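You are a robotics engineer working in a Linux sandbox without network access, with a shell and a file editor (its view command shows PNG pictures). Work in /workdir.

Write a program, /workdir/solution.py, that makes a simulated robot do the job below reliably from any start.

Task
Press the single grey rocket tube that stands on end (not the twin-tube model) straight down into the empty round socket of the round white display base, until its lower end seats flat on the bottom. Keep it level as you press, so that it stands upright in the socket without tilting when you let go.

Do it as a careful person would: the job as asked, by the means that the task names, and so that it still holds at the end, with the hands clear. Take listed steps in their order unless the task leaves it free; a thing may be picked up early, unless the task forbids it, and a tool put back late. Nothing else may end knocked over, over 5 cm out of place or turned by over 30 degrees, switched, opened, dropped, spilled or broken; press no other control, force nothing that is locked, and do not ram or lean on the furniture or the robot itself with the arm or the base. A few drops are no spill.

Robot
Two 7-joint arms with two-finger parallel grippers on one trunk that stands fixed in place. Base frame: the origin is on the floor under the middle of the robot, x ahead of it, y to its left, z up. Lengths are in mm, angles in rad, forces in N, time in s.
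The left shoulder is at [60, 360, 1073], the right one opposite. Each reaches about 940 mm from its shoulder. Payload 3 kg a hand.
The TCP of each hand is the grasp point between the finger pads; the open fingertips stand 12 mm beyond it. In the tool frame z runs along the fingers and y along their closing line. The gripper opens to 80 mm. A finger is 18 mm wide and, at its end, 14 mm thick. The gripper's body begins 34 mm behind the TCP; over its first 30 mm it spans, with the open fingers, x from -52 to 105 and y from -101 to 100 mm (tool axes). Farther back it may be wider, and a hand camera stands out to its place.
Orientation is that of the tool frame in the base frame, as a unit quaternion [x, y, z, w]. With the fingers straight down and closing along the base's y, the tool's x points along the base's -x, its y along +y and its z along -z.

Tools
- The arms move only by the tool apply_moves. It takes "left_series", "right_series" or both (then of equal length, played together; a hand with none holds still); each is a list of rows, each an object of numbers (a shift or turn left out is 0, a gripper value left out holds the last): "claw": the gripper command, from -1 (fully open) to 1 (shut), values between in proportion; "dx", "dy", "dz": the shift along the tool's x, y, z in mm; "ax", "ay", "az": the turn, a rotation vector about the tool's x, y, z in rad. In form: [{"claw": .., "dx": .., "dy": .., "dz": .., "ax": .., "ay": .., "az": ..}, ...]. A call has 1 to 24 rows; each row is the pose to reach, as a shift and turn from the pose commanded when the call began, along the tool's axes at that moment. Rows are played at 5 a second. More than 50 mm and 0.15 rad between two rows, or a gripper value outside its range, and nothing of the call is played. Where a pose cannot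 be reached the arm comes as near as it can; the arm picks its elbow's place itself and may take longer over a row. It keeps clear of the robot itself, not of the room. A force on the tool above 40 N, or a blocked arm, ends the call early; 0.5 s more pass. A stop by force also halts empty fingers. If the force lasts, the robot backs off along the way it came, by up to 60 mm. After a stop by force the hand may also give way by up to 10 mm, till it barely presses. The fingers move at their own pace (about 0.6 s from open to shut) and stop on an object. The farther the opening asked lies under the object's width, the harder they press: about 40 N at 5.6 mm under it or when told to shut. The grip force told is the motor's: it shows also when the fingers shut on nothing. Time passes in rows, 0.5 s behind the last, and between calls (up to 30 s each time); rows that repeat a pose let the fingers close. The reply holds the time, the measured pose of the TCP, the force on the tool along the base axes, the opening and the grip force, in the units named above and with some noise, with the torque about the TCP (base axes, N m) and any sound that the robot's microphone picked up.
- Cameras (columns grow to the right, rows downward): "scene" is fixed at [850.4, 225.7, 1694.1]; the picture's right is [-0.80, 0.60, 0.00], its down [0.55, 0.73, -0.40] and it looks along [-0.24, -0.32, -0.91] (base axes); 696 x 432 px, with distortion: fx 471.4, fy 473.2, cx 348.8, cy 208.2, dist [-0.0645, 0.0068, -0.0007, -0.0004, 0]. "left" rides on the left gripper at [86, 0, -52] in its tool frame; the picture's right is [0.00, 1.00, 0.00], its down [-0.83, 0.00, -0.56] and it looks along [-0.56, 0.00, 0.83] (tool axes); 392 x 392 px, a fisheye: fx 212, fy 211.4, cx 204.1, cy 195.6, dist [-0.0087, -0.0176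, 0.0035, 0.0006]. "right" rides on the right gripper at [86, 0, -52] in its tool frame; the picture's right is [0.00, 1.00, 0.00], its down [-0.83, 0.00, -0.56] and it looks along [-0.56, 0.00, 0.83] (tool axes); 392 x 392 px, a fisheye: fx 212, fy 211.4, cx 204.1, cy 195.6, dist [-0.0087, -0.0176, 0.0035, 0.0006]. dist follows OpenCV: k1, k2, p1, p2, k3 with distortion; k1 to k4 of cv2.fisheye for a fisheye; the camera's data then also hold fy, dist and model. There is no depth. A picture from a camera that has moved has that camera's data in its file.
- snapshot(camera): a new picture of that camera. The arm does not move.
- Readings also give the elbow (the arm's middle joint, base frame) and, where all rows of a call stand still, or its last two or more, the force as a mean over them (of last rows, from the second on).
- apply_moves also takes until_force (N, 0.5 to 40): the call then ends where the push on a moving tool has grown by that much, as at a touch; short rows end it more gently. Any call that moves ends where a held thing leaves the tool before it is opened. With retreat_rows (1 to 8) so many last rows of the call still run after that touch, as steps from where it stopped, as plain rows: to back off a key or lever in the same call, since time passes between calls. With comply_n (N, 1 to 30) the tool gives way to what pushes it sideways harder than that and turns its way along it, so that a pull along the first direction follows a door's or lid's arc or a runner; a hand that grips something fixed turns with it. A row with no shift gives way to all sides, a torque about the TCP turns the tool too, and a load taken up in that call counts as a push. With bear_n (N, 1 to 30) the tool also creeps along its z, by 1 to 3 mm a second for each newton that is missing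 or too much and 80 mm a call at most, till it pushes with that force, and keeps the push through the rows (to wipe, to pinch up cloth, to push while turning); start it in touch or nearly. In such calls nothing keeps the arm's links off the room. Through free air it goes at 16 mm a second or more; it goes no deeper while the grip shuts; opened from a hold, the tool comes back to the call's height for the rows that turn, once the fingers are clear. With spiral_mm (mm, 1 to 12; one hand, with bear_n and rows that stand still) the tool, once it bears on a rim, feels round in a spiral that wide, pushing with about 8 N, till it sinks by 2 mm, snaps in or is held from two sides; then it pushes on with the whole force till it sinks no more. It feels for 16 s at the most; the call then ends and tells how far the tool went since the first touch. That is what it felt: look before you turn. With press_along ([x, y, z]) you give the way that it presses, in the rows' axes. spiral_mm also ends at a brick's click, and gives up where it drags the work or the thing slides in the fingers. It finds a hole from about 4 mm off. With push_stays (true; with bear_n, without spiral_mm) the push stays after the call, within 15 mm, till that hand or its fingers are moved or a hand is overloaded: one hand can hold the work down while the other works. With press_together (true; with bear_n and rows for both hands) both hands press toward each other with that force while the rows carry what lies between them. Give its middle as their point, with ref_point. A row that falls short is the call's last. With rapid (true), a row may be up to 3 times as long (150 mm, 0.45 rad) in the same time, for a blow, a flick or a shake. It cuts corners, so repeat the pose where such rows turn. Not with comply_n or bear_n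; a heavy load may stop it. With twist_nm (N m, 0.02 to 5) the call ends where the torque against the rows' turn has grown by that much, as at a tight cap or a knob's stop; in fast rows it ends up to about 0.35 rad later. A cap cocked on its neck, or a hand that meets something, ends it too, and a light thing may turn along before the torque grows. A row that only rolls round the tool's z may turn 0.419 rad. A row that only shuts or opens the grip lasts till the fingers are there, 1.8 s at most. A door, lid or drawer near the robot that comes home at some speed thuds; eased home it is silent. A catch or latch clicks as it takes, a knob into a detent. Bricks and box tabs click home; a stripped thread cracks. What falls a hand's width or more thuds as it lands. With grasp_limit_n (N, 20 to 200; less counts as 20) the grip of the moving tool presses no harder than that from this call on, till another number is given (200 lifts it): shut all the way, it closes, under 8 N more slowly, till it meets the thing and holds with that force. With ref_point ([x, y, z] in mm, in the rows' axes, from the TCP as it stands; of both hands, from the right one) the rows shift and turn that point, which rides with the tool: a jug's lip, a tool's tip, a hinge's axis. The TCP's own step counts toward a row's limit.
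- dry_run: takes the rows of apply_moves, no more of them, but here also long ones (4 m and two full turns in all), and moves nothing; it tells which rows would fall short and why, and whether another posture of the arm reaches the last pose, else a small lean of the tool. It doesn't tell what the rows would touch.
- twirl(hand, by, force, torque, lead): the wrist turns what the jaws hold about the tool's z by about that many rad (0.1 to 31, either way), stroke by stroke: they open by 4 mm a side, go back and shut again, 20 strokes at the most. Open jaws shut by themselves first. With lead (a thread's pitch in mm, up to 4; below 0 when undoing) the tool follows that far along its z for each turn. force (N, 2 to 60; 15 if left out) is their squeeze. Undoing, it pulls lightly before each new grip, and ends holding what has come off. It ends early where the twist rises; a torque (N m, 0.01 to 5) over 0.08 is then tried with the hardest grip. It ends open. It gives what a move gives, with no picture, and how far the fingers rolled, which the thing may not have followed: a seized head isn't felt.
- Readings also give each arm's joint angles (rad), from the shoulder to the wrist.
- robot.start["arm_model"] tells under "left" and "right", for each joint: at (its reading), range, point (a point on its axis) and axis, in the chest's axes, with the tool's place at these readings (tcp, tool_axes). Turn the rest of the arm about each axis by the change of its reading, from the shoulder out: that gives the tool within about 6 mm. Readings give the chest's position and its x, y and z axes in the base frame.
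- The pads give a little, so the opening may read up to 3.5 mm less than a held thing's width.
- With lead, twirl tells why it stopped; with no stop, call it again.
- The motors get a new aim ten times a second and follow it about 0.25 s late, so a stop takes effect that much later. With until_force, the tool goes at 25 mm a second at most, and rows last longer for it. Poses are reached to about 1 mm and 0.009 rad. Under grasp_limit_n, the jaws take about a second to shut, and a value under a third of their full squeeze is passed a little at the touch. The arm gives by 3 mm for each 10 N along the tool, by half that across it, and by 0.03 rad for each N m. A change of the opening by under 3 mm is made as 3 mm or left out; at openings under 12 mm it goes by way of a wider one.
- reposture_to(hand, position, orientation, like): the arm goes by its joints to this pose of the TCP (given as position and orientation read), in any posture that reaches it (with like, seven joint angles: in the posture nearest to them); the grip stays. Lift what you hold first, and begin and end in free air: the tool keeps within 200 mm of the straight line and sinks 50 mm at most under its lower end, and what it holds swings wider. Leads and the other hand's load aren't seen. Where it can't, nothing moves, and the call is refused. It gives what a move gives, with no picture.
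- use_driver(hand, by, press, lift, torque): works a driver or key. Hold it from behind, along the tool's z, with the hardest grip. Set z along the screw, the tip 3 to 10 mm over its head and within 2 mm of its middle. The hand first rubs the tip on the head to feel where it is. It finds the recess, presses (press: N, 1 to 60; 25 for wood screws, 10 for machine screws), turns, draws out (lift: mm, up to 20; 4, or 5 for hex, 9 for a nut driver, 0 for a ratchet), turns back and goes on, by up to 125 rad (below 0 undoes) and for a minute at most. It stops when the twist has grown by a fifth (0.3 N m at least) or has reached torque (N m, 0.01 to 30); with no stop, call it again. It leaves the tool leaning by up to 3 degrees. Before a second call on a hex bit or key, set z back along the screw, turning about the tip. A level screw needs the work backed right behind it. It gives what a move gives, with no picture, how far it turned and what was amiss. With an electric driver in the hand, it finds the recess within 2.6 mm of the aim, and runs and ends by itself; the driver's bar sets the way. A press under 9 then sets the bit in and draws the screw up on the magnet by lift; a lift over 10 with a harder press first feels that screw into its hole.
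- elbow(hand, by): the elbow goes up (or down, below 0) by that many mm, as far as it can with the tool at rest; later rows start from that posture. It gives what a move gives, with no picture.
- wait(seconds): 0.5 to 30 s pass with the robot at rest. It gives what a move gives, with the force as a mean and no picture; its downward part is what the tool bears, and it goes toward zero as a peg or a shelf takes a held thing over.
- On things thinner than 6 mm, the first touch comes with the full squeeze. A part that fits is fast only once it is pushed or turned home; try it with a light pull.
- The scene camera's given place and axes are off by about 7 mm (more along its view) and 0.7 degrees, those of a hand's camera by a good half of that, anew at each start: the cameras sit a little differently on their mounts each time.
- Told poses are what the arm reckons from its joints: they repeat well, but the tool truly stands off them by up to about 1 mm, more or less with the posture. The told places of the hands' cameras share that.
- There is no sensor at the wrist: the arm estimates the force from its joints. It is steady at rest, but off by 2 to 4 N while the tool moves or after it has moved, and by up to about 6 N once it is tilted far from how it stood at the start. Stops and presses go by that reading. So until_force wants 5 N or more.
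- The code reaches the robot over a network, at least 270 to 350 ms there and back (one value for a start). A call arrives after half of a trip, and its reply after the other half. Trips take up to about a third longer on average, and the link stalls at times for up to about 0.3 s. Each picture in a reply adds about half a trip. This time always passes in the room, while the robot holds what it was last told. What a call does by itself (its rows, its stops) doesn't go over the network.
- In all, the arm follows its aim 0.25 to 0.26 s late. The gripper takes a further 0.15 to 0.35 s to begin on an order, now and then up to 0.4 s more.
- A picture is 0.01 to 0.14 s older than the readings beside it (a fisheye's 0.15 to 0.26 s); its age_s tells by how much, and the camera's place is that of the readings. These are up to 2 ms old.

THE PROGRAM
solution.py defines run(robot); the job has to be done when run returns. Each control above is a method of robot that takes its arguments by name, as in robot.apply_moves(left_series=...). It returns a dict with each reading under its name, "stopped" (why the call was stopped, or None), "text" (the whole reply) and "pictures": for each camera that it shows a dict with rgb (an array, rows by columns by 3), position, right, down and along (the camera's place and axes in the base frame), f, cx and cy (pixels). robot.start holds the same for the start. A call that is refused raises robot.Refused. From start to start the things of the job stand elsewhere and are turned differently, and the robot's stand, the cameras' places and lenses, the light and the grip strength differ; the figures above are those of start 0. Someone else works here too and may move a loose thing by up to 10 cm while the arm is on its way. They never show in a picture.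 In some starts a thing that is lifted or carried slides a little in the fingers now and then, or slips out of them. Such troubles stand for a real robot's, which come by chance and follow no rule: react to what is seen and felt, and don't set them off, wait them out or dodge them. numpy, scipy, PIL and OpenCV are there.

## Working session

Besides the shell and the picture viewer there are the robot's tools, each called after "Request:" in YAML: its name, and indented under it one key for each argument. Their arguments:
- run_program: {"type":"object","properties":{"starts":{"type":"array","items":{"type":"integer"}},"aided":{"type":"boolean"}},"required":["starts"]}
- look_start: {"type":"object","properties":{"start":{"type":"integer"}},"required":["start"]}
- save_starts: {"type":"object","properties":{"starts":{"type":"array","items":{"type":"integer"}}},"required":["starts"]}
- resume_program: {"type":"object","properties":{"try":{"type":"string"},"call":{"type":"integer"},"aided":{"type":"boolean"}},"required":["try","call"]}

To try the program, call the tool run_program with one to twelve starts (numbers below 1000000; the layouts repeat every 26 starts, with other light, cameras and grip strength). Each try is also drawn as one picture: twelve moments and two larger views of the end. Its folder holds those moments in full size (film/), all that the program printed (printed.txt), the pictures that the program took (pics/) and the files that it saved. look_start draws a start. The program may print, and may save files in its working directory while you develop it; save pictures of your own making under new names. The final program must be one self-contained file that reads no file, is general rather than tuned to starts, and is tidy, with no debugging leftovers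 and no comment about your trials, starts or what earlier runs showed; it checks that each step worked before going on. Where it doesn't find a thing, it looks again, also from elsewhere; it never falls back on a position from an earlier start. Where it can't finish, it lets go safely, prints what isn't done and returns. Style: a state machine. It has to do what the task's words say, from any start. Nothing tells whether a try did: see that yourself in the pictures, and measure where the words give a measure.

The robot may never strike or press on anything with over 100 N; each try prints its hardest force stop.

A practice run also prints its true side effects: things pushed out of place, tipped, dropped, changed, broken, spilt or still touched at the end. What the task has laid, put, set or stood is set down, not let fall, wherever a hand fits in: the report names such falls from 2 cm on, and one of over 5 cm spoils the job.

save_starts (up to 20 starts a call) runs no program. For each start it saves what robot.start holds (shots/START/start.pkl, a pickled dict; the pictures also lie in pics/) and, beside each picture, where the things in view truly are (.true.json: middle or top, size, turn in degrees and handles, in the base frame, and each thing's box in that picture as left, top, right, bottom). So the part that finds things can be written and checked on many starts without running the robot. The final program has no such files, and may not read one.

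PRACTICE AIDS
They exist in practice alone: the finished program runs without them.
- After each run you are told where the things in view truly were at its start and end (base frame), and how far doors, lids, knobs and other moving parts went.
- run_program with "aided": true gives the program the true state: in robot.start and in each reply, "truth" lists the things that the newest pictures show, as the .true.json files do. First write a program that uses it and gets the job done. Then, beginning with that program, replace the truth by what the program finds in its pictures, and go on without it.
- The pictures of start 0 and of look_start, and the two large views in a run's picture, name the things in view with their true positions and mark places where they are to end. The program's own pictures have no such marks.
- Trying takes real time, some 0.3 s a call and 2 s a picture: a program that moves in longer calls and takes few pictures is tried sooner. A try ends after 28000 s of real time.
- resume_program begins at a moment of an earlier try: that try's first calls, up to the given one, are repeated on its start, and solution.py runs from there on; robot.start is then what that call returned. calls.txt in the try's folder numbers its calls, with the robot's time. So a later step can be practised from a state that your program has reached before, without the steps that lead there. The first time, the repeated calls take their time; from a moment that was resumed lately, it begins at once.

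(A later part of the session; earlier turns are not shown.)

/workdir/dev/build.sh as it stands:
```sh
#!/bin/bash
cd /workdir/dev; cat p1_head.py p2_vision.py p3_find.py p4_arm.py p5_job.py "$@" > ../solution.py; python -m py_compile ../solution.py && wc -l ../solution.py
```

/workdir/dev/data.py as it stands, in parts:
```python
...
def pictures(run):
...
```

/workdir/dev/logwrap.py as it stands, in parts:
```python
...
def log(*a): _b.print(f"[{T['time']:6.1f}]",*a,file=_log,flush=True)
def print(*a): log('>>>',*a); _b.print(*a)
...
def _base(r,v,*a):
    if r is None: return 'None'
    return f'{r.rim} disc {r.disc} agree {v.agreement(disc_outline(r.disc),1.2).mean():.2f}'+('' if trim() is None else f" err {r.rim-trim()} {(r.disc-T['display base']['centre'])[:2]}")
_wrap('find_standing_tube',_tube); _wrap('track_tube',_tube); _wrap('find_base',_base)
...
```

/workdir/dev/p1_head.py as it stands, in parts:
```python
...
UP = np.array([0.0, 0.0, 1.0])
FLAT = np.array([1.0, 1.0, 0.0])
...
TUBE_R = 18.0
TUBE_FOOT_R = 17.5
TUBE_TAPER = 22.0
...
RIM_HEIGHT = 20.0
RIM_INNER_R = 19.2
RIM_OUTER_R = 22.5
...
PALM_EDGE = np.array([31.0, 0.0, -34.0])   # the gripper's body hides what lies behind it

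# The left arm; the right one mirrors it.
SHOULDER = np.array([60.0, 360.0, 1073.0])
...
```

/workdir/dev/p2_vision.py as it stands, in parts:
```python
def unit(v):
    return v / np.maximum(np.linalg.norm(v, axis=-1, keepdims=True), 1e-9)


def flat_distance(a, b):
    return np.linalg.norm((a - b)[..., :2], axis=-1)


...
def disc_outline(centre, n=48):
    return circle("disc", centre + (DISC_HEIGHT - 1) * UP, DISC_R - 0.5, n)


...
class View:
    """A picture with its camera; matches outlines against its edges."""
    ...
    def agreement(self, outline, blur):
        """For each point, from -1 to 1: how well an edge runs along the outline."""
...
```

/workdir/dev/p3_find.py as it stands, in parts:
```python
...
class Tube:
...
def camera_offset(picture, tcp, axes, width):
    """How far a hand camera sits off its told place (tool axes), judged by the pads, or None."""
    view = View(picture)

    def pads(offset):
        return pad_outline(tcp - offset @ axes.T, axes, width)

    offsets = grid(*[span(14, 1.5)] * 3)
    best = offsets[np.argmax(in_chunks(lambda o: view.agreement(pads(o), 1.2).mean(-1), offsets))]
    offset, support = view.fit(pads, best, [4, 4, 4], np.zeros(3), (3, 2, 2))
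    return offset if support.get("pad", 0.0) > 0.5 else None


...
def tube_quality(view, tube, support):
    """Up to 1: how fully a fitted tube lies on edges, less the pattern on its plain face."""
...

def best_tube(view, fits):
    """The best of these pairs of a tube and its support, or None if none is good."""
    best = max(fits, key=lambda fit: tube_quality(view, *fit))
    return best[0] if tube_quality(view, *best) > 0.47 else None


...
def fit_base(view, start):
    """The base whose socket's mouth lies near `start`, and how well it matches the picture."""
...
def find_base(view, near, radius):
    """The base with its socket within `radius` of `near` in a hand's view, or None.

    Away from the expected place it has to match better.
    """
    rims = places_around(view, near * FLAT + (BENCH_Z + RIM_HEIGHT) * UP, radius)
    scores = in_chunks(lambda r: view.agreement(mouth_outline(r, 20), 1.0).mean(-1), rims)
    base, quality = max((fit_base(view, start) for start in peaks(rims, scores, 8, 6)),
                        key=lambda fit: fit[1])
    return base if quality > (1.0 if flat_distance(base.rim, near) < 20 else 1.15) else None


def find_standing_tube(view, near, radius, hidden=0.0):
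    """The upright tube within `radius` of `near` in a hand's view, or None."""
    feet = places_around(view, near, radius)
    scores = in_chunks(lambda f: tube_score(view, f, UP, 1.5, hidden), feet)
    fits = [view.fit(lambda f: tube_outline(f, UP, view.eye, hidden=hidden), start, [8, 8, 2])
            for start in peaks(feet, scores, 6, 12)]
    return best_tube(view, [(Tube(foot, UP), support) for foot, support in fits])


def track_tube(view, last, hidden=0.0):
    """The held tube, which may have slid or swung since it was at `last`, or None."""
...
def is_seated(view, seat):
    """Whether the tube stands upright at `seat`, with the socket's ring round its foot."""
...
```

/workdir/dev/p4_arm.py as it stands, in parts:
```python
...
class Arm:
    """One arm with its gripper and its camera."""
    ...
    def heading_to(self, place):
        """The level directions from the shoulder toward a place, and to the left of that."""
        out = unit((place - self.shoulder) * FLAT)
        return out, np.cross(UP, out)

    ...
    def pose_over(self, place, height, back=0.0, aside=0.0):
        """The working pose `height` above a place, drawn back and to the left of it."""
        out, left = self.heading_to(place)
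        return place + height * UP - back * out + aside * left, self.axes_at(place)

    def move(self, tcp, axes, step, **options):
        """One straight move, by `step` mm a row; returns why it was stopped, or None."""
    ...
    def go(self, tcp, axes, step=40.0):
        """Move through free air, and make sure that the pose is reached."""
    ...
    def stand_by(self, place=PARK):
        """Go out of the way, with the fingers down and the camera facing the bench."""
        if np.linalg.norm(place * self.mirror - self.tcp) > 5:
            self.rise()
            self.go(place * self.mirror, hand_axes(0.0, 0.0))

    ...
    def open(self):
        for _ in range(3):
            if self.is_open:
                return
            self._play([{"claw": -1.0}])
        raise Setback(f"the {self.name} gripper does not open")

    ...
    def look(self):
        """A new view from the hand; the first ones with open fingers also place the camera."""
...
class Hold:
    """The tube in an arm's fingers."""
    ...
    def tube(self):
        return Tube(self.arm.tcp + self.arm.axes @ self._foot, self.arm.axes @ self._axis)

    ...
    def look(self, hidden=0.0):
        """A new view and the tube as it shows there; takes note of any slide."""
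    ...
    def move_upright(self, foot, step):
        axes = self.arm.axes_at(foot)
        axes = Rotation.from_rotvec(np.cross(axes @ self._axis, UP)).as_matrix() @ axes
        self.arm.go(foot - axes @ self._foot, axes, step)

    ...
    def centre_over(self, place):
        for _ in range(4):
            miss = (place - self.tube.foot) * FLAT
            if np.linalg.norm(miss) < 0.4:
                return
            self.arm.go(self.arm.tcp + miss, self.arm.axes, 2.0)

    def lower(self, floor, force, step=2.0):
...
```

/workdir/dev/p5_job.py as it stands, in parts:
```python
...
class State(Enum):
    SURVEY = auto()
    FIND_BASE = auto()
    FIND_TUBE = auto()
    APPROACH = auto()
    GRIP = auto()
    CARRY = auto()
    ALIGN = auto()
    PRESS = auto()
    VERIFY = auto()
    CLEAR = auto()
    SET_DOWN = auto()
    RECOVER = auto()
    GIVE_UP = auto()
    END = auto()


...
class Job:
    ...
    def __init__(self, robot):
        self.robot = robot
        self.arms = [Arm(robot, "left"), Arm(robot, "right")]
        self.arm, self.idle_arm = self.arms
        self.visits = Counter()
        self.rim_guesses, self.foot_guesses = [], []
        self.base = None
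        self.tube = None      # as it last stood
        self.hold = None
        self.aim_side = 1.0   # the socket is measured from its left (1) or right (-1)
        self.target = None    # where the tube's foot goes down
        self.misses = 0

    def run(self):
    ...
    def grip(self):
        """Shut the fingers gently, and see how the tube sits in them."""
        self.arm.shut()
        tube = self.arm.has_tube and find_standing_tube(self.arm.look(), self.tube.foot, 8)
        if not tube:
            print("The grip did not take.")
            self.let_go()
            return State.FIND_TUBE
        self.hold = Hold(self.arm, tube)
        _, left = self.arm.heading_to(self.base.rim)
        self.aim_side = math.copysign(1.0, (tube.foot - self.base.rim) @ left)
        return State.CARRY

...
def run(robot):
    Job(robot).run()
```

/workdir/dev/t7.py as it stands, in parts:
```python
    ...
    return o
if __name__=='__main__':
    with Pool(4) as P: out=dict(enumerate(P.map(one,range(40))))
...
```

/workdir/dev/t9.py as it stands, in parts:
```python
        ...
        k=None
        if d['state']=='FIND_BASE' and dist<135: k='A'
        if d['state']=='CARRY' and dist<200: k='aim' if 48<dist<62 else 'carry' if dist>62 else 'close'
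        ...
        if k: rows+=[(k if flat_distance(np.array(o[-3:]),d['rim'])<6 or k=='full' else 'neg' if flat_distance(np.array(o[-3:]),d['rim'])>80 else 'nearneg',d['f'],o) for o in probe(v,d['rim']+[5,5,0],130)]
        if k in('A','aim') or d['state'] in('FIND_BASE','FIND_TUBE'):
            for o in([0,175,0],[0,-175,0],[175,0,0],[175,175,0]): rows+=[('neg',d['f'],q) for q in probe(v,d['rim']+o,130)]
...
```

```bash
cd /workdir/dev; cat > t12.py <<'E'
exec(open('data.py').read())
import sys
from multiprocessing import Pool
def degrade(rgb,mode,rng):
    x=rgb.astype(np.float32)
    if 'blur' in mode: x=cv2.GaussianBlur(x,(0,0),0.9)
    if 'over' in mode: x=x*1.25
    if 'dark' in mode: x=x*0.6
    if mode!='none': x=x+rng.normal(0,4 if 'noise' in mode else 1,x.shape)
    return np.clip(x,0,255).astype(np.uint8)
MODES=['none','blur','noise','over','dark','blur noise']
Q=[]
_bt=best_tube
def best_tube(view,fits):
    Q.append(max(tube_quality(view,*f) for f in fits)); return _bt(view,fits)
def one(run):
    out=[]; D=list(pictures(run)); rng=np.random.default_rng(0)
    if run.endswith('008_start24'): D=D[:5]
    for mode in MODES:
        hold=None; lifted=False; offs={'left':[],'right':[]}
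        for d in D:
            pic=dict(d['view'].picture); pic['rgb']=degrade(pic['rgb'],mode,rng); R,tcp=d['R'],d['tcp']; o=offs[d['hand']]
            if d['w']>75 and len(o)<5:
                c=camera_offset(pic,tcp,R,d['w']); out.append((mode,'cam',c is not None,0 if c is None else np.linalg.norm(c-d['off']),0))
                if c is not None: o.append(c)
            v=View(pic,R@np.median(o or [np.zeros(3)],0),(tcp+R@PALM_EDGE,R[:,1])); st=d['state']; dist=flat_distance(tcp,d['rim'])
            if st=='FIND_BASE' and dist<135 or st=='CARRY' and 48<dist<62:
                b=find_base(v,d['rim']+[5,5,0],130); out.append((mode,'base'+st,b is not None,flat_distance(b.rim,d['rim']) if b else 0,fit_base(v,d['rim'] if b is None else b.rim)[1]))
            if st in('FIND_TUBE','APPROACH','GRIP') and not lifted:
                t=find_standing_tube(v,d['foot']+[3,3,0],130 if st=='FIND_TUBE' else 20); out.append((mode,st,t is not None,flat_distance(t.foot,d['foot']) if t else 0,Q[-1]))
                if st=='GRIP' and t: hold=((t.foot-tcp)@R,UP@R)
            if st=='SET_DOWN': hold=None
            if st in('CARRY','ALIGN'):
                lifted=True
                if hold and d['w']>35.3:
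                    e=Tube(tcp+R@hold[0],R@hold[1]); n=len(Q); t=track_tube(v,e); out.append((mode,'track'+st,t is not None,np.linalg.norm(t.foot-e.foot) if t else 0,Q[-1] if len(Q)>n else 1))
            if st=='VERIFY': out.append((mode,'seated',is_seated(v,d['rim']-12*UP),0,Q[-1]))
    return [(run,)+o for o in out]
if __name__=='__main__':
    with Pool(2) as P: res=sum(P.map(one,sorted(glob.glob(sys.argv[1]))),[])
    for k in sorted({r[2] for r in res}):
        s=f'{k:14s}'
        for m in MODES:
            a=np.array([r[3:] for r in res if r[1]==m and r[2]==k],float); s+=f' | {m}: miss {int((a[:,0]==0).sum())}/{len(a)} e90 {np.percentile(a[:,1],90):.1f} max {a[:,1].max():.1f} q {a[:,2].min():.2f}'
        print(s.replace('miss ',''))
E
time OMP_NUM_THREADS=1 OPENBLAS_NUM_THREADS=1 python t12.py '../runs/00[78]_start*'
cat > bias.py <<'E'
import re,glob,sys,numpy as np
np.set_printoptions(precision=2,suppress=True,linewidth=220)
vec=lambda s:np.array(s.split(),float)
A={}
for f in sorted(sum((glob.glob(g+'/log.txt') for g in sys.argv[1:]),[])):
    L=open(f).read().split('\n')
    for i,l in enumerate(L):
        if 'STATE ALIGN' in l and 'find_base' in L[i-1] and 'err' in L[i-1] and 'err' in L[i-2]:
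            h=l.split()[-1]; b=[vec(x) for x in re.findall(r'\[(.*?)\]',L[i-1])[1:]]; t=[vec(x) for x in re.findall(r'\[(.*?)\]',L[i-2])[1:]]
            out=(b[0]-[60,360 if h=='left' else -360,0])*[1,1,0]; out/=np.linalg.norm(out); B=np.array([out,np.cross([0,0,1],out),[0,0,1]])
            side=int(np.sign((t[0]-b[0])@B[1])); A.setdefault(side,[]).append(np.r_[B@b[2],B@t[1],B@(b[2]-t[1])])
for k,a in A.items(): a=np.array(a); print('side',k,len(a),'mean rim/tube/diff',a.mean(0),'sd',a.std(0))
E
python bias.py '../runs/00[78]_start*'
```

```text
APPROACH       | none: 0/28 e90 1.5 max 1.8 q 0.62 | blur: 0/28 e90 1.4 max 1.9 q 0.56 | noise: 0/28 e90 1.4 max 1.8 q 0.62 | over: 0/28 e90 1.6 max 1.8 q 0.64 | dark: 0/28 e90 1.4 max 1.9 q 0.55 | blur noise: 0/28 e90 1.6 max 2.0 q 0.52
FIND_TUBE      | none: 0/13 e90 2.8 max 3.6 q 0.63 | blur: 0/13 e90 6.9 max 7.5 q 0.50 | noise: 0/13 e90 3.4 max 7.6 q 0.63 | over: 0/13 e90 3.5 max 8.0 q 0.61 | dark: 0/13 e90 3.5 max 7.1 q 0.58 | blur noise: 0/13 e90 7.2 max 9.5 q 0.54
GRIP           | none: 0/13 e90 1.3 max 1.3 q 0.58 | blur: 0/13 e90 1.3 max 1.3 q 0.48 | noise: 0/13 e90 1.2 max 1.3 q 0.62 | over: 0/13 e90 1.2 max 1.3 q 0.63 | dark: 0/13 e90 1.3 max 1.3 q 0.52 | blur noise: 0/13 e90 1.2 max 1.3 q 0.49
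baseCARRY      | none: 0/20 e90 1.8 max 2.1 q 1.46 | blur: 0/20 e90 1.7 max 2.0 q 1.41 | noise: 0/20 e90 1.8 max 2.0 q 1.48 | over: 0/20 e90 1.8 max 2.2 q 1.22 | dark: 0/20 e90 1.8 max 2.1 q 1.42 | blur noise: 0/20 e90 1.7 max 1.9 q 1.40
baseFIND_BASE  | none: 0/16 e90 3.4 max 3.8 q 1.42 | blur: 0/16 e90 3.8 max 4.1 q 1.25 | noise: 0/16 e90 3.5 max 4.0 q 1.39 | over: 0/16 e90 3.4 max 4.0 q 1.31 | dark: 0/16 e90 3.5 max 3.9 q 1.35 | blur noise: 0/16 e90 3.9 max 4.1 q 1.24
cam            | none: 0/84 e90 0.0 max 0.1 q 0.00 | blur: 0/84 e90 0.1 max 1.1 q 0.00 | noise: 0/84 e90 0.1 max 0.2 q 0.00 | over: 0/84 e90 0.1 max 0.2 q 0.00 | dark: 0/84 e90 0.1 max 0.1 q 0.00 | blur noise: 0/84 e90 0.1 max 1.1 q 0.00
seated         | none: 0/13 e90 0.0 max 0.0 q 0.56 | blur: 0/13 e90 0.0 max 0.0 q 0.54 | noise: 0/13 e90 0.0 max 0.0 q 0.58 | over: 0/13 e90 0.0 max 0.0 q 0.57 | dark: 0/13 e90 0.0 max 0.0 q 0.53 | blur noise: 0/13 e90 0.0 max 0.0 q 0.55
trackALIGN     | none: 0/45 e90 1.3 max 1.6 q 1.00 | blur: 0/45 e90 2.0 max 2.5 q 1.00 | noise: 0/45 e90 1.3 max 1.6 q 1.00 | over: 0/45 e90 1.3 max 1.9 q 1.00 | dark: 0/45 e90 1.1 max 1.4 q 1.00 | blur noise: 0/45 e90 1.1 max 1.5 q 1.00
trackCARRY     | none: 0/100 e90 1.1 max 32.0 q 0.62 | blur: 0/100 e90 1.7 max 31.7 q 0.57 | noise: 0/100 e90 1.2 max 32.1 q 0.63 | over: 0/100 e90 1.1 max 31.8 q 0.65 | dark: 0/100 e90 0.8 max 31.9 q 0.52 | blur noise: 0/100 e90 1.0 max 31.8 q 0.58
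side 1 14 mean rim/tube/diff [-0.54 -0.26  0.41  0.43  0.14 -0.27 -0.97 -0.4   0.68] sd [0.29 0.46 0.4  0.3  0.31 0.43 0.36 0.33 0.29]
side -1 3 mean rim/tube/diff [-0.04 -0.29  0.13  0.64  0.01 -0.5  -0.68 -0.3   0.63] sd [0.27 0.37 0.46 0.2  0.46 0.83 0.33 0.27 0.45]
real	1m20.385s
user	2m5.270s
sys	0m13.324s
```

```bash
cd /workdir/dev; cat > t13.py <<'E'
exec(open('data.py').read())
S=[]
for run in sorted(glob.glob('../runs/00[78]_start*')):
    if run.endswith('24'): continue
    hold=None; lifted=False
    for d in pictures(run):
        if d['state']=='GRIP': g=d
        if d['state']=='CARRY' and 50<flat_distance(d['tcp'],d['rim'])<60 and d['w']>35.3: S.append((g,d))
def ev():
    out=[]
    for g,d in S:
        t=find_standing_tube(g['view'],g['tcp']-100*UP,8); R,tcp=d['R'],d['tcp']
        e=Tube(tcp+R@((t.foot-g['tcp'])@g['R']),R@(UP@g['R'])); s=track_tube(d['view'],e); b=find_base(d['view'],d['rim'],15)
        o=unit(R[:,2]*FLAT); B=np.array([o,np.cross(UP,o),UP])
        out.append(np.r_[B@(b.rim-d['rim']),B@(s.foot-tcp+100*UP),B@(s.foot-e.foot),B@(s.top-s.foot)-[0,0,125]])
    return np.array(out)
ref=ev(); print('rim err | foot-tcp | seen-expected | lean'); print(ref.mean(0)); print(ref.std(0))
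for ch in (dict(RIM_INNER_R=19.5),dict(RIM_OUTER_R=22.3),dict(TUBE_R=17.85,TUBE_FOOT_R=17.35),dict(TUBE_FOOT_R=17.3),dict(TUBE_R=17.85)):
    old={k:globals()[k] for k in ch}; globals().update(ch); a=ev(); print(ch,'\n',a.mean(0),'\n',a.std(0)); globals().update(old)
E
python t13.py
```

```text
rim err | foot-tcp | seen-expected | lean
[-0.96 -0.26 -0.09 -0.12 -0.12  0.08 -0.05 -0.11  0.01  0.13  0.29 -0.  ]
[0.59 0.62 0.48 0.75 0.58 0.37 0.3  0.27 0.22 0.48 0.76 0.  ]
{'RIM_INNER_R': 19.5} 
 [-0.19 -0.57 -0.78 -0.12 -0.12  0.08 -0.05 -0.11  0.01  0.13  0.29 -0.  ] 
 [0.61 0.61 0.48 0.75 0.58 0.37 0.3  0.27 0.22 0.48 0.76 0.  ]
{'RIM_OUTER_R': 22.3} 
 [-1.3  -0.12  0.16 -0.12 -0.12  0.08 -0.05 -0.11  0.01  0.13  0.29 -0.  ] 
 [0.58 0.69 0.47 0.75 0.58 0.37 0.3  0.27 0.22 0.48 0.76 0.  ]
{'TUBE_R': 17.85, 'TUBE_FOOT_R': 17.35} 
 [-0.96 -0.26 -0.09 -0.8  -0.11  0.52 -0.13 -0.11  0.08  0.22  0.22 -0.  ] 
 [0.59 0.62 0.48 0.89 0.57 0.5  0.4  0.26 0.32 0.59 0.74 0.  ]
{'TUBE_FOOT_R': 17.3} 
 [-0.96 -0.26 -0.09 -0.37 -0.11  0.07 -0.15 -0.1   0.08  0.25  0.29 -0.  ] 
 [0.59 0.62 0.48 0.75 0.58 0.38 0.31 0.28 0.21 0.48 0.75 0.  ]
{'TUBE_R': 17.85} 
 [-0.96 -0.26 -0.09 -0.58 -0.11  0.52  0.06 -0.13 -0.06  0.02  0.22 -0.  ] 
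 [0.59 0.62 0.48 0.87 0.57 0.46 0.45 0.28 0.38 0.64 0.76 0.01]
```

```bash
cd /workdir/dev; sed -i 's/^TUBE_FOOT_R = 17.5/TUBE_FOOT_R = 17.2/; s/^RIM_INNER_R = 19.2/RIM_INNER_R = 19.3/' p1_head.py
cat > x_centre.py <<'E'


def run(robot):
    rng=np.random.default_rng(1); res={}
    for name,S in(('right',[767,-130,0]),('left',[717,-60,0])):
        arms={n:Arm(robot,n) for n in('left','right')} if name=='right' else arms
        for n in arms:
            if n!=name: arms[n].stand_by()
        a=arms[name]; a.go(*a.pose_over(np.array(S,float),1060)); h=Hold(a,Tube(a.tcp-100*UP,UP))
        for i in range(6):
          for mode in('plain','pre','pre.6','creep'):
            P=np.array(S,float)+[*rng.uniform(-40,40,2),960]; out,left=a.heading_to(P)
            h.move_upright(P+18*left*rng.choice([-1,1]),14.); h.move_upright(P,14.)
            if mode.startswith('pre'): a.go(a.tcp-3*UP+(P-h.tube.foot)*FLAT,a.axes,2.)
            n=0
            while n<10 and flat_distance(P,h.tube.foot)>0.5:
                n+=1; a.go(a.tcp+(P-h.tube.foot)*FLAT*(.6 if mode=='pre.6' else 1)-(UP*.5 if mode=='creep' and h.tube.foot[2]>957 else 0),a.axes,2.)
            e0=flat_distance(P,h.tube.foot)
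            a.move(a.tcp-(h.tube.foot[2]-953)*UP,a.axes,2.)
            e1=flat_distance(P,h.tube.foot); res.setdefault(mode,[]).append((n,e0,e1))
    for k,v in res.items(): v=np.array(v); print(k,'tries %.1f e0 %.2f'%(v[:,0].mean(),v[:,1].mean()),'e1 rms %.2f'%np.sqrt((v[:,2]**2).mean()),np.sort(v[:,2])[-3:].round(1))
E
./build.sh x_centre.py
```

```text
964 ../solution.py
```

Request:
run_program:
  starts: [21,22]
  aided: true

```text
start 21: the program ran to its end; ended at 370 s after 289 calls; force stops 0; side effects: none; picture: runs/009_start21/film.png
truly, at the start (base frame, mm): rocket core stage middle [628.0, 262.0, 862.0], turned -78.0 degrees; display base socket top [717.0, -150.0, 808.0], turned -90.0 degrees; display base middle [695.0, -150.0, 810.0], turned -90.0 degrees
truly, at the end (base frame, mm): rocket core stage middle [628.0, 262.0, 862.0], turned -78.0 degrees; display base socket top [717.0, -150.0, 808.0], turned -90.0 degrees; display base middle [695.0, -150.0, 810.0], turned -90.0 degrees; twin booster model middle [953.0, 46.0, 818.0], turned -126.0 degrees; curled sandpaper middle [1010.0, 23.0, 804.0], its own corners [[1010.0, 52.0, 802.0], [984.0, 12.0, 802.0], [1011.0, -6.0, 802.0], [1037.0, 35.0, 802.0]], 100% lying open; cutting mat middle [1022.0, 1.0, 801.0], turned -90.0 degrees
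plain tries 2.6 e0 0.38 e1 rms 0.54 [0.6 0.7 0.8]
pre tries 3.2 e0 0.40 e1 rms 0.51 [0.6 0.6 1. ]
pre.6 tries 2.3 e0 0.39 e1 rms 0.49 [0.6 0.6 0.7]
creep tries 1.5 e0 0.42 e1 rms 0.55 [0.7 0.8 0.8]

start 22: the program ran to its end; ended at 337 s after 247 calls; force stops 0; side effects: none; picture: runs/009_start22/film.png
truly, at the start (base frame, mm): rocket core stage middle [689.0, 274.0, 862.0], turned 116.0 degrees; display base socket top [717.0, -100.0, 808.0], turned -90.0 degrees; display base middle [695.0, -100.0, 810.0], turned -90.0 degrees; twin booster model middle [953.0, 97.0, 818.0], turned -126.0 degrees
truly, at the end (base frame, mm): rocket core stage middle [689.0, 274.0, 862.0], turned 116.0 degrees; display base socket top [717.0, -100.0, 808.0], turned -90.0 degrees; display base middle [695.0, -100.0, 810.0], turned -90.0 degrees; twin booster model middle [953.0, 97.0, 818.0], turned -126.0 degrees; curled sandpaper middle [1010.0, 73.0, 804.0], its own corners [[1010.0, 102.0, 802.0], [984.0, 62.0, 802.0], [1011.0, 45.0, 802.0], [1037.0, 85.0, 802.0]], 100% lying open; cutting mat middle [1022.0, 51.0, 801.0], turned -90.0 degrees; vice screw bar middle [545.0, -790.0, 846.0], turned to 0.0 degrees (shut 0.0, open 200.0); wide brush middle [943.0, -366.0, 804.0], turned 1.0 degrees
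truly, parts that move: booth fan switch turns from -13 (shut) to 13 (open) degrees: -13 at the start, -13 to -13 on the way, -13 at the end; booth light switch turns from -13 (shut) to 13 (open) degrees: -13 at the start, -13 to -13 on the way, -13 at the end; vice screw bar turns from 0 (shut) to 200 (open) degrees: 0 at the start, 0 to 0 on the way, 0 at the end
plain tries 2.0 e0 0.28 e1 rms 0.42 [0.4 0.7 0.8]
pre tries 1.0 e0 0.36 e1 rms 0.50 [0.7 0.8 0.8]
pre.6 tries 1.7 e0 0.30 e1 rms 0.38 [0.5 0.5 0.6]
creep tries 1.6 e0 0.27 e1 rms 0.58 [0.7 0.8 1.3]
```

```bash
cd /workdir/dev; python - <<'E'
s=open('p4_arm.py').read()
s=s.replace('''        for _ in range(4):
            miss = (place - self.tube.foot) * FLAT
            if np.linalg.norm(miss) < 0.4:
                return
            self.arm.go(self.arm.tcp + miss, self.arm.axes, 2.0)
''','''        """Small corrections, repeated because the joints stick and then jump."""
        for _ in range(12):
            miss = (place - self.tube.foot) * FLAT
            if np.linalg.norm(miss) < 0.5:
                return
            self.arm.go(self.arm.tcp + 0.7 * miss, self.arm.axes, 2.0)
''')
open('p4_arm.py','w').write(s)
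s=open('p3_find.py').read()
s=s.replace('''def best_tube(view, fits):
    """The best of these pairs of a tube and its support, or None if none is good."""
    best = max(fits, key=lambda fit: tube_quality(view, *fit))
    return best[0] if tube_quality(view, *best) > 0.47 else None
''','''def best_tube(view, fits, least=GOOD_TUBE):
    """The best of these pairs of a tube and its support, or None if none is good."""
    best = max(fits, key=lambda fit: tube_quality(view, *fit))
    return best[0] if tube_quality(view, *best) > least else None
''')
s=s.replace("def find_standing_tube(view, near, radius, hidden=0.0):","def find_standing_tube(view, near, radius, hidden=0.0, least=GOOD_TUBE):")
s=s.replace("return best_tube(view, [(Tube(foot, UP), support) for foot, support in fits])","return best_tube(view, [(Tube(foot, UP), support) for foot, support in fits], least)")
s=s.replace("(1.0 if flat_distance(base.rim, near) < 20 else 1.15)","(FAIR_BASE if flat_distance(base.rim, near) < 20 else GOOD_BASE)")
s=s.replace('''or None.

    Away from the expected place it has to match better.
    """''','''or None."""''')
open('p3_find.py','w').write(s)
s=open('p1_head.py').read()
s=s.replace('''# The left arm;''','''# How well a thing has to match a picture; less will do where other signs speak for it.
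GOOD_TUBE, FAIR_TUBE = 0.47, 0.35
GOOD_BASE, FAIR_BASE = 1.15, 1.0

# The left arm;''')
open('p1_head.py','w').write(s)
s=open('p5_job.py').read()
s=s.replace('''        tube = self.arm.has_tube and find_standing_tube(self.arm.look(), self.tube.foot, 8)
        if not tube:
''','''        tube = None
        if self.arm.has_tube:
            tube = find_standing_tube(self.arm.look(), self.tube.foot, 8, least=FAIR_TUBE)
        if tube is None:
''')
open('p5_job.py','w').write(s)
for f in('logwrap.py','t12.py'):
    s=open(f).read()
    s=s.replace("def best_tube(view,fits):","def best_tube(view,fits,*a):").replace("return _bt(view,fits)","return _bt(view,fits,*a)")
    s=s.replace("agree {v.agreement(disc_outline(r.disc),1.2).mean():.2f}","q {fit_base(v,r.rim)[1]:.2f}")
    open(f,'w').write(s)
E
./build.sh logwrap.py
```

```text
999 ../solution.py
```

Request:
run_program:
  starts: [24,33,6,30,31,32,34,35,36,37,38,39]
  aided: true

```text
start 24: the program ran to its end; ended at 134 s after 109 calls; force stops 0; side effects: none; picture: runs/010_start24/film.png
truly, at the start (base frame, mm): rocket core stage middle [740.0, -21.0, 862.0], turned 38.0 degrees; display base socket top [817.0, -150.0, 808.0], turned -90.0 degrees; display base middle [795.0, -150.0, 810.0], turned -90.0 degrees
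truly, at the end (base frame, mm): rocket core stage middle [816.0, -150.0, 870.0], turned 24.0 degrees; display base socket top [817.0, -150.0, 808.0], turned -90.0 degrees
truly, parts that move: booth fan switch turns from -13 (shut) to 13 (open) degrees: -13 at the start, -13 to -13 on the way, -13 at the end; booth light switch turns from -13 (shut) to 13 (open) degrees: -13 at the start, -13 to -13 on the way, -13 at the end
Setting the tube down to take it anew.
The tube did not get to the socket's bottom; measuring again.
The tube did not get to the socket's bottom; measuring again.
The tube did not get to the socket's bottom; measuring again.
Done: the tube stands upright on the bottom of the socket.
t 134.3 {'FIND_TUBE': 2, 'APPROACH': 2, 'GRIP': 2, 'CARRY': 5, 'ALIGN': 4, 'PRESS': 4}

start 33: the program ran to its end; ended at 95 s after 70 calls; force stops 0; side effects: none; picture: runs/010_start33/film.png
truly, at the start (base frame, mm): rocket core stage middle [682.0, 145.0, 862.0], turned -159.0 degrees; display base socket top [817.0, -100.0, 808.0], turned -90.0 degrees; display base middle [795.0, -100.0, 810.0], turned -90.0 degrees
truly, at the end (base frame, mm): rocket core stage middle [817.0, -100.0, 871.0], turned -179.0 degrees; display base socket top [817.0, -100.0, 808.0], turned -90.0 degrees
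truly, parts that move: booth fan switch turns from -13 (shut) to 13 (open) degrees: -13 at the start, -13 to -13 on the way, -13 at the end; booth light switch turns from -13 (shut) to 13 (open) degrees: -13 at the start, -13 to -13 on the way, -13 at the end
The tube did not get to the socket's bottom; measuring again.
Done: the tube stands upright on the bottom of the socket.
t 94.5 {'CARRY': 2, 'ALIGN': 2, 'PRESS': 2}

start 6: the program ran to its end; ended at 75 s after 52 calls; force stops 0; side effects: none; picture: runs/010_start6/film.png
truly, at the start (base frame, mm): rocket core stage middle [816.0, 314.0, 862.0], turned -162.0 degrees; display base socket top [767.0, -100.0, 808.0], turned -90.0 degrees; display base middle [745.0, -100.0, 810.0], turned -90.0 degrees
truly, at the end (base frame, mm): rocket core stage middle [768.0, -100.0, 870.0], turned 169.0 degrees; display base socket top [767.0, -100.0, 808.0], turned -90.0 degrees; vice screw bar middle [595.0, -790.0, 846.0], turned to 0.0 degrees (shut 0.0, open 200.0)
truly, parts that move: vice screw bar turns from 0 (shut) to 200 (open) degrees: 0 at the start, 0 to 0 on the way, 0 at the end; black clamp handle turns from 0 (shut) to 40 (open) degrees: -0 at the start, -0 to -0 on the way, -0 at the end; shaker switch turns from -13 (shut) to 13 (open) degrees: -13 at the start, -13 to -13 on the way, -13 at the end
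Done: the tube stands upright on the bottom of the socket.
t 74.9 {}

start 30: the program ran to its end; ended at 61 s after 45 calls; force stops 0; side effects: none; picture: runs/010_start30/film.png
truly, at the start (base frame, mm): rocket core stage middle [639.0, 143.0, 862.0], turned 33.0 degrees; display base socket top [717.0, -100.0, 808.0], turned -90.0 degrees; display base middle [695.0, -100.0, 810.0], turned -90.0 degrees
truly, at the end (base frame, mm): rocket core stage middle [718.0, -100.0, 870.0], turned 13.0 degrees; display base socket top [717.0, -100.0, 808.0], turned -90.0 degrees; vice screw bar middle [545.0, -790.0, 846.0], turned to 0.0 degrees (shut 0.0, open 200.0)
truly, parts that move: black clamp handle turns from 0 (shut) to 40 (open) degrees: -0 at the start, -0 to -0 on the way, -0 at the end; vice screw bar turns from 0 (shut) to 200 (open) degrees: 0 at the start, 0 to 0 on the way, 0 at the end
Done: the tube stands upright on the bottom of the socket.
t 60.9 {}

start 31: the program ran to its end; ended at 56 s after 42 calls; force stops 0; side effects: none; picture: runs/010_start31/film.png
truly, at the start (base frame, mm): rocket core stage middle [583.0, -43.0, 862.0], turned -124.0 degrees; display base socket top [717.0, -100.0, 808.0], turned -90.0 degrees; display base middle [695.0, -100.0, 810.0], turned -90.0 degrees; twin booster model middle [953.0, 96.0, 818.0], turned -126.0 degrees
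truly, at the end (base frame, mm): rocket core stage middle [716.0, -100.0, 870.0], turned -133.0 degrees; display base socket top [717.0, -100.0, 808.0], turned -90.0 degrees; vice screw bar middle [545.0, -790.0, 846.0], turned to 0.0 degrees (shut 0.0, open 200.0)
truly, parts that move: vice screw bar turns from 0 (shut) to 200 (open) degrees: 0 at the start, 0 to 0 on the way, 0 at the end
Done: the tube stands upright on the bottom of the socket.
t 55.9 {}

start 32: the program ran to its end; ended at 75 s after 51 calls; force stops 0; side effects: none; picture: runs/010_start32/film.png
truly, at the start (base frame, mm): rocket core stage middle [816.0, 314.0, 862.0], turned -162.0 degrees; display base socket top [767.0, -100.0, 808.0], turned -90.0 degrees; display base middle [745.0, -100.0, 810.0], turned -90.0 degrees
truly, at the end (base frame, mm): rocket core stage middle [766.0, -100.0, 870.0], turned 169.0 degrees; display base socket top [767.0, -100.0, 808.0], turned -90.0 degrees; vice screw bar middle [595.0, -790.0, 846.0], turned to 0.0 degrees (shut 0.0, open 200.0)
truly, parts that move: vice screw bar turns from 0 (shut) to 200 (open) degrees: 0 at the start, 0 to 0 on the way, 0 at the end; black clamp handle turns from 0 (shut) to 40 (open) degrees: -0 at the start, -0 to -0 on the way, -0 at the end; shaker switch turns from -13 (shut) to 13 (open) degrees: -13 at the start, -13 to -13 on the way, -13 at the end; shaker jar holder turns from -50 (shut) to 50 (open) degrees: 0 at the start, 0 to 0 on the way, 0 at the end
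Done: the tube stands upright on the bottom of the socket.
t 74.8 {}

start 34: the program ran to its end; ended at 68 s after 49 calls; force stops 0; side effects: none; picture: runs/010_start34/film.png
truly, at the start (base frame, mm): rocket core stage middle [624.0, 197.0, 862.0], turned -48.0 degrees; display base socket top [767.0, -100.0, 808.0], turned -90.0 degrees; display base middle [745.0, -100.0, 810.0], turned -90.0 degrees
truly, at the end (base frame, mm): rocket core stage middle [766.0, -100.0, 870.0], turned -72.0 degrees; display base socket top [767.0, -100.0, 808.0], turned -90.0 degrees; vice screw bar middle [595.0, -790.0, 846.0], turned to 0.0 degrees (shut 0.0, open 200.0)
truly, parts that move: black clamp handle turns from 0 (shut) to 40 (open) degrees: -0 at the start, -0 to -0 on the way, -0 at the end; vice screw bar turns from 0 (shut) to 200 (open) degrees: 0 at the start, 0 to 0 on the way, 0 at the end
Done: the tube stands upright on the bottom of the socket.
t 68.2 {}

start 35: the program ran to its end; ended at 52 s after 38 calls; force stops 0; side effects: none; picture: runs/010_start35/film.png
truly, at the start (base frame, mm): rocket core stage middle [737.0, 65.0, 862.0], turned -160.0 degrees; display base socket top [767.0, -100.0, 808.0], turned -90.0 degrees; display base middle [745.0, -100.0, 810.0], turned -90.0 degrees
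truly, at the end (base frame, mm): rocket core stage middle [766.0, -100.0, 870.0], turned -172.0 degrees; display base socket top [767.0, -100.0, 808.0], turned -90.0 degrees; vice screw bar middle [595.0, -790.0, 846.0], turned to 0.0 degrees (shut 0.0, open 200.0)
truly, parts that move: black clamp handle turns from 0 (shut) to 40 (open) degrees: -0 at the start, -0 to -0 on the way, -0 at the end; vice screw bar turns from 0 (shut) to 200 (open) degrees: 0 at the start, 0 to 0 on the way, 0 at the end
Done: the tube stands upright on the bottom of the socket.
t 52.2 {}

start 36: the program ran to its end; ended at 68 s after 47 calls; force stops 0; side effects: none; picture: runs/010_start36/film.png
truly, at the start (base frame, mm): rocket core stage middle [827.0, 233.0, 862.0], turned -130.0 degrees; display base socket top [767.0, -100.0, 808.0], turned -90.0 degrees; display base middle [745.0, -100.0, 810.0], turned -90.0 degrees
truly, at the end (base frame, mm): rocket core stage middle [766.0, -101.0, 870.0], turned -154.0 degrees; display base socket top [767.0, -100.0, 808.0], turned -90.0 degrees; vice screw bar middle [595.0, -790.0, 846.0], turned to 0.0 degrees (shut 0.0, open 200.0)
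truly, parts that move: vice screw bar turns from 0 (shut) to 200 (open) degrees: 0 at the start, 0 to 0 on the way, 0 at the end; black clamp handle turns from 0 (shut) to 40 (open) degrees: -0 at the start, -0 to -0 on the way, -0 at the end
Done: the tube stands upright on the bottom of the socket.
t 67.6 {}

start 37: the program ran to its end; ended at 56 s after 39 calls; force stops 0; side effects: none; picture: runs/010_start37/film.png
truly, at the start (base frame, mm): rocket core stage middle [809.0, 1.0, 862.0], turned -35.0 degrees; display base socket top [817.0, -150.0, 808.0], turned -90.0 degrees; display base middle [795.0, -150.0, 810.0], turned -90.0 degrees
truly, at the end (base frame, mm): rocket core stage middle [817.0, -150.0, 870.0], turned -45.0 degrees; display base socket top [817.0, -150.0, 808.0], turned -90.0 degrees
truly, parts that move: black clamp handle turns from 0 (shut) to 40 (open) degrees: -0 at the start, -0 to -0 on the way, -0 at the end
Done: the tube stands upright on the bottom of the socket.
t 56.2 {}

start 38: the program ran to its end; ended at 59 s after 41 calls; force stops 0; side effects: none; picture: runs/010_start38/film.png
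truly, at the start (base frame, mm): rocket core stage middle [867.0, 27.0, 862.0], turned 47.0 degrees; display base socket top [767.0, -150.0, 808.0], turned -90.0 degrees; display base middle [745.0, -150.0, 810.0], turned -90.0 degrees
truly, at the end (base frame, mm): rocket core stage middle [767.0, -151.0, 870.0], turned 33.0 degrees; display base socket top [767.0, -150.0, 808.0], turned -90.0 degrees
truly, parts that move: black clamp handle turns from 0 (shut) to 40 (open) degrees: -0 at the start, -0 to -0 on the way, -0 at the end
Done: the tube stands upright on the bottom of the socket.
t 59.1 {}

start 39: the program ran to its end; ended at 65 s after 47 calls; force stops 0; side effects: none; picture: runs/010_start39/film.png
truly, at the start (base frame, mm): rocket core stage middle [634.0, 187.0, 862.0], turned -29.0 degrees; display base socket top [767.0, -50.0, 808.0], turned -90.0 degrees; display base middle [745.0, -50.0, 810.0], turned -90.0 degrees
truly, at the end (base frame, mm): rocket core stage middle [766.0, -50.0, 870.0], turned -49.0 degrees; display base socket top [767.0, -50.0, 808.0], turned -90.0 degrees; vice screw bar middle [595.0, -740.0, 846.0], turned to 0.0 degrees (shut 0.0, open 200.0)
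truly, parts that move: vice screw bar turns from 0 (shut) to 200 (open) degrees: 0 at the start, 0 to 0 on the way, 0 at the end
Done: the tube stands upright on the bottom of the socket.
t 65.0 {}
```

```bash
cd /workdir; for s in 24 33; do echo "=== $s"; grep -E -B3 -A1 "STATE (ALIGN|PRESS|SET_DOWN)" runs/010_start$s/log.txt | grep -E "find_base|track|stopped|STATE" | cut -c1-135; done; grep -E "offset|standing" runs/010_start{24,33}/log.txt | cut -c24-140; cd dev; python bias.py '../runs/010_start*'
```

```text
=== 24
[  25.6]    track_tube [739.  -21.9 800.5] lean 0.6 err [-1.6 -0.7 -1. ] tilt 0 1.3s
[  25.6]    find_base [ 816.6 -152.4  819.2] disc [ 819.7 -174.1  799.2] q 1.48 err [-0.4 -2.4 -0.8] [ 24.7 -24.1] 0.0s
[  25.6] STATE SET_DOWN right
[  55.1]    track_tube [800.6 -94.8 824.4] lean 0.8 err [-1.2  0.3 -0.1] tilt 0 0.0s
[  55.1]    find_base [ 816.5 -150.7  819.8] disc [ 794.5 -149.9  799.8] q 1.72 err [-0.5 -0.7 -0.2] [-0.5  0.1] 0.0s
[  55.1] STATE ALIGN right
[  62.4]    track_tube [ 816.6 -150.7  825.9] lean 0.3 err [-0.6  0.3  0.4] tilt 0 0.0s
[  64.1] STATE PRESS right
[  66.3]    mv right 13 [ 815.7 -152.3  919.5] w 35.4 F [1.6, -1.3, 1.5] stopped in row 6 (right hand): the force on the tool changed b
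[  74.1]    track_tube [ 832.1 -203.8  825.9] lean 0.5 err [-1.2 -0.2  0.4] tilt 0 0.0s
[  74.1]    find_base [ 817.3 -149.5  819.5] disc [ 795.3 -150.3  799.5] q 1.46 err [ 0.3  0.5 -0.5] [ 0.3 -0.3] 0.0s
[  74.1] STATE ALIGN right
[  79.9]    track_tube [ 818.1 -151.4  825. ] lean 0.2 err [-1.2 -0.3 -0.5] tilt 0 0.0s
[  82.6] STATE PRESS right
[  84.8]    mv right 13 [ 817.4 -149.7  919.3] w 35.4 F [2.2, 0.1, 0.4] stopped in row 7 (right hand): the force on the tool changed by
[  92.6]    track_tube [803.2 -97.6 825.1] lean 0.7 err [-1.4 -0.1 -0.4] tilt 1 0.0s
[  92.6]    find_base [ 816.4 -150.7  819.8] disc [ 794.4 -149.9  799.8] q 1.64 err [-0.6 -0.7 -0.2] [-0.6  0.1] 0.0s
[  92.6] STATE ALIGN right
[  98.4]    track_tube [ 818.3 -149.6  824.7] lean 0.9 err [-0.5  0.  -0.9] tilt 1 0.0s
[ 101.2] STATE PRESS right
[ 103.6]    mv right 13 [ 817.9 -150.5  919.5] w 35.4 F [1.2, -0.3, -0.7] stopped in row 7 (right hand): the force on the tool changed 
[ 111.2]    track_tube [ 832.8 -202.9  825.8] lean 0.2 err [-1.2  0.3  0.3] tilt 0 0.0s
[ 111.2]    find_base [ 817.5 -149.5  819.4] disc [ 795.5 -150.3  799.4] q 1.46 err [ 0.5  0.5 -0.6] [ 0.5 -0.3] 0.0s
[ 111.2] STATE ALIGN right
[ 116.8]    track_tube [ 816.4 -151.4  825. ] lean 0.4 err [-1.1 -0.3  0.5] tilt 0 0.0s
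[ 119.6] STATE PRESS right
[ 123.0]    mv right 13 [ 815.8 -150.4  907.4] w 35.4 F [3.0, 0.7, 0.5] stopped in row 12 (right hand): the force on the tool changed b
=== 33
[  42.1]    track_tube [798.5 -50.5 827.5] lean 0.8 err [ 0.  -0.8 -1. ] tilt 1 0.0s
[  42.1]    find_base [ 817.2 -100.6  818.8] disc [795.2 -99.8 798.8] q 1.67 err [ 0.2 -0.6 -1.2] [0.2 0.2] 0.0s
[  42.1] STATE ALIGN right
[  56.6] STATE PRESS right
[  60.2]    mv right 13 [ 817.9 -100.   907. ] w 35.8 F [0.6, 2.6, 3.5] stopped in row 13 (right hand): the force on the tool changed b
[  70.6]    track_tube [ 834.3 -152.6  826.9] lean 0.4 err [-0.4 -0.3 -1.6] tilt 1 0.0s
[  70.6]    find_base [ 816.9 -100.1  819.1] disc [799.6 -86.5 799.1] q 1.47 err [-0.1 -0.1 -0.9] [ 4.6 13.5] 0.0s
[  70.6] STATE ALIGN right
[  76.1]    track_tube [ 816.7 -101.6  827.6] lean 0.7 err [-0.6 -1.2 -0.9] tilt 1 0.0s
[  78.8] STATE PRESS right
[  82.4]    mv right 13 [816.5 -98.3 907. ] w 35.8 F [1.7, 2.7, 2.1] stopped in row 13 (right hand): the force on the tool changed by a
t:[   0.0]    camera_offset [ 3.3 -2.8 -3. ] 0.1s
t:[   0.0]    camera_offset [ 3.9 -1.2 -5.1] 0.1s
t:[  11.9]    camera_offset [ 3.2 -0.9 -5.3] 0.1s
t:[  14.4]    camera_offset [ 3.4 -1.2 -5. ] 0.1s
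t:[  14.4]    find_standing_tube [739.1 -23.4 800. ] lean 0.0 err [-0.9 -2.4  0.5] tilt 0 0.1s
t:[  17.4]    camera_offset [ 3.4 -1.2 -4.7] 0.1s
t:[  17.4]    find_standing_tube [739.4 -21.9 799.9] lean 0.0 err [-0.6 -0.9  0.4] tilt 0 0.1s
t:[  20.1]    camera_offset [ 3.  -0.9 -6.2] 0.1s
t:[  20.1]    find_standing_tube [739.3 -21.  799.9] lean 0.0 err [-0.7  0.   0.4] tilt 0 0.1s
t:[  23.8]    find_standing_tube [738.8 -21.3 800.2] lean 0.0 err [-1.2 -0.3 -0.3] tilt 0 0.0s
t:[  36.1]    find_standing_tube [738.6 -23.7 800.6] lean 0.0 err [-1.4 -1.7  1.1] tilt 0 0.2s
t:[  39.0]    find_standing_tube [739.5 -22.6 799.6] lean 0.0 err [-0.5 -0.6  0.1] tilt 0 0.1s
t:[  41.5]    find_standing_tube [738.8 -21.8 800.6] lean 0.0 err [-1.2  0.2  1.1] tilt 0 0.1s
t:[  45.2]    find_standing_tube [738.9 -22.5 800.8] lean 0.0 err [-1.1 -0.5  0.3] tilt 0 0.0s
t:[ 128.9]    find_standing_tube [ 815.7 -150.8  807.8] lean 0.0 err [-0.3 -0.8  0.3] tilt 0 0.1s
t:[   0.0]    camera_offset [ 2.4 -0.4 -4.4] 0.1s
t:[   0.0]    camera_offset [ 0.8 -0.4 -4.4] 0.1s
t:[  13.0]    camera_offset [-0.4 -0.4 -5.1] 0.1s
t:[  16.0]    camera_offset [-0.  -0.1 -4.6] 0.1s
t:[  16.0]    find_standing_tube [682.1 143.2 799.2] lean 0.0 err [ 0.1 -1.8 -0.3] tilt 0 0.2s
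t:[  19.1]    camera_offset [-0.1  0.3 -4.6] 0.1s
t:[  19.1]    find_standing_tube [682.  143.5 799.1] lean 0.0 err [ 0.  -1.5 -0.4] tilt 0 0.1s
t:[  21.7]    camera_offset [ 0.2  0.5 -4.8] 0.1s
t:[  21.7]    find_standing_tube [681.8 143.2 799.8] lean 0.0 err [-0.2 -1.8  0.3] tilt 0 0.1s
t:[  26.1]    find_standing_tube [681.7 143.  799.9] lean 0.0 err [-0.3 -2.  -0.6] tilt 0 0.0s
t:[  88.7]    find_standing_tube [817.6 -99.9 806.9] lean 0.0 err [ 0.6  0.1 -1.6] tilt 0 0.0s
side 1 13 mean rim/tube/diff [-0.22 -0.16 -0.13 -0.08  0.16 -0.38 -0.14 -0.32  0.25] sd [0.45 0.84 0.77 0.6  0.8  0.63 0.46 0.45 0.42]
side -1 3 mean rim/tube/diff [ 0.3   0.23 -0.67 -0.92  0.2  -0.3   1.22  0.03 -0.37] sd [0.31 0.21 0.17 0.32 0.32 0.92 0.62 0.22 0.75]
```

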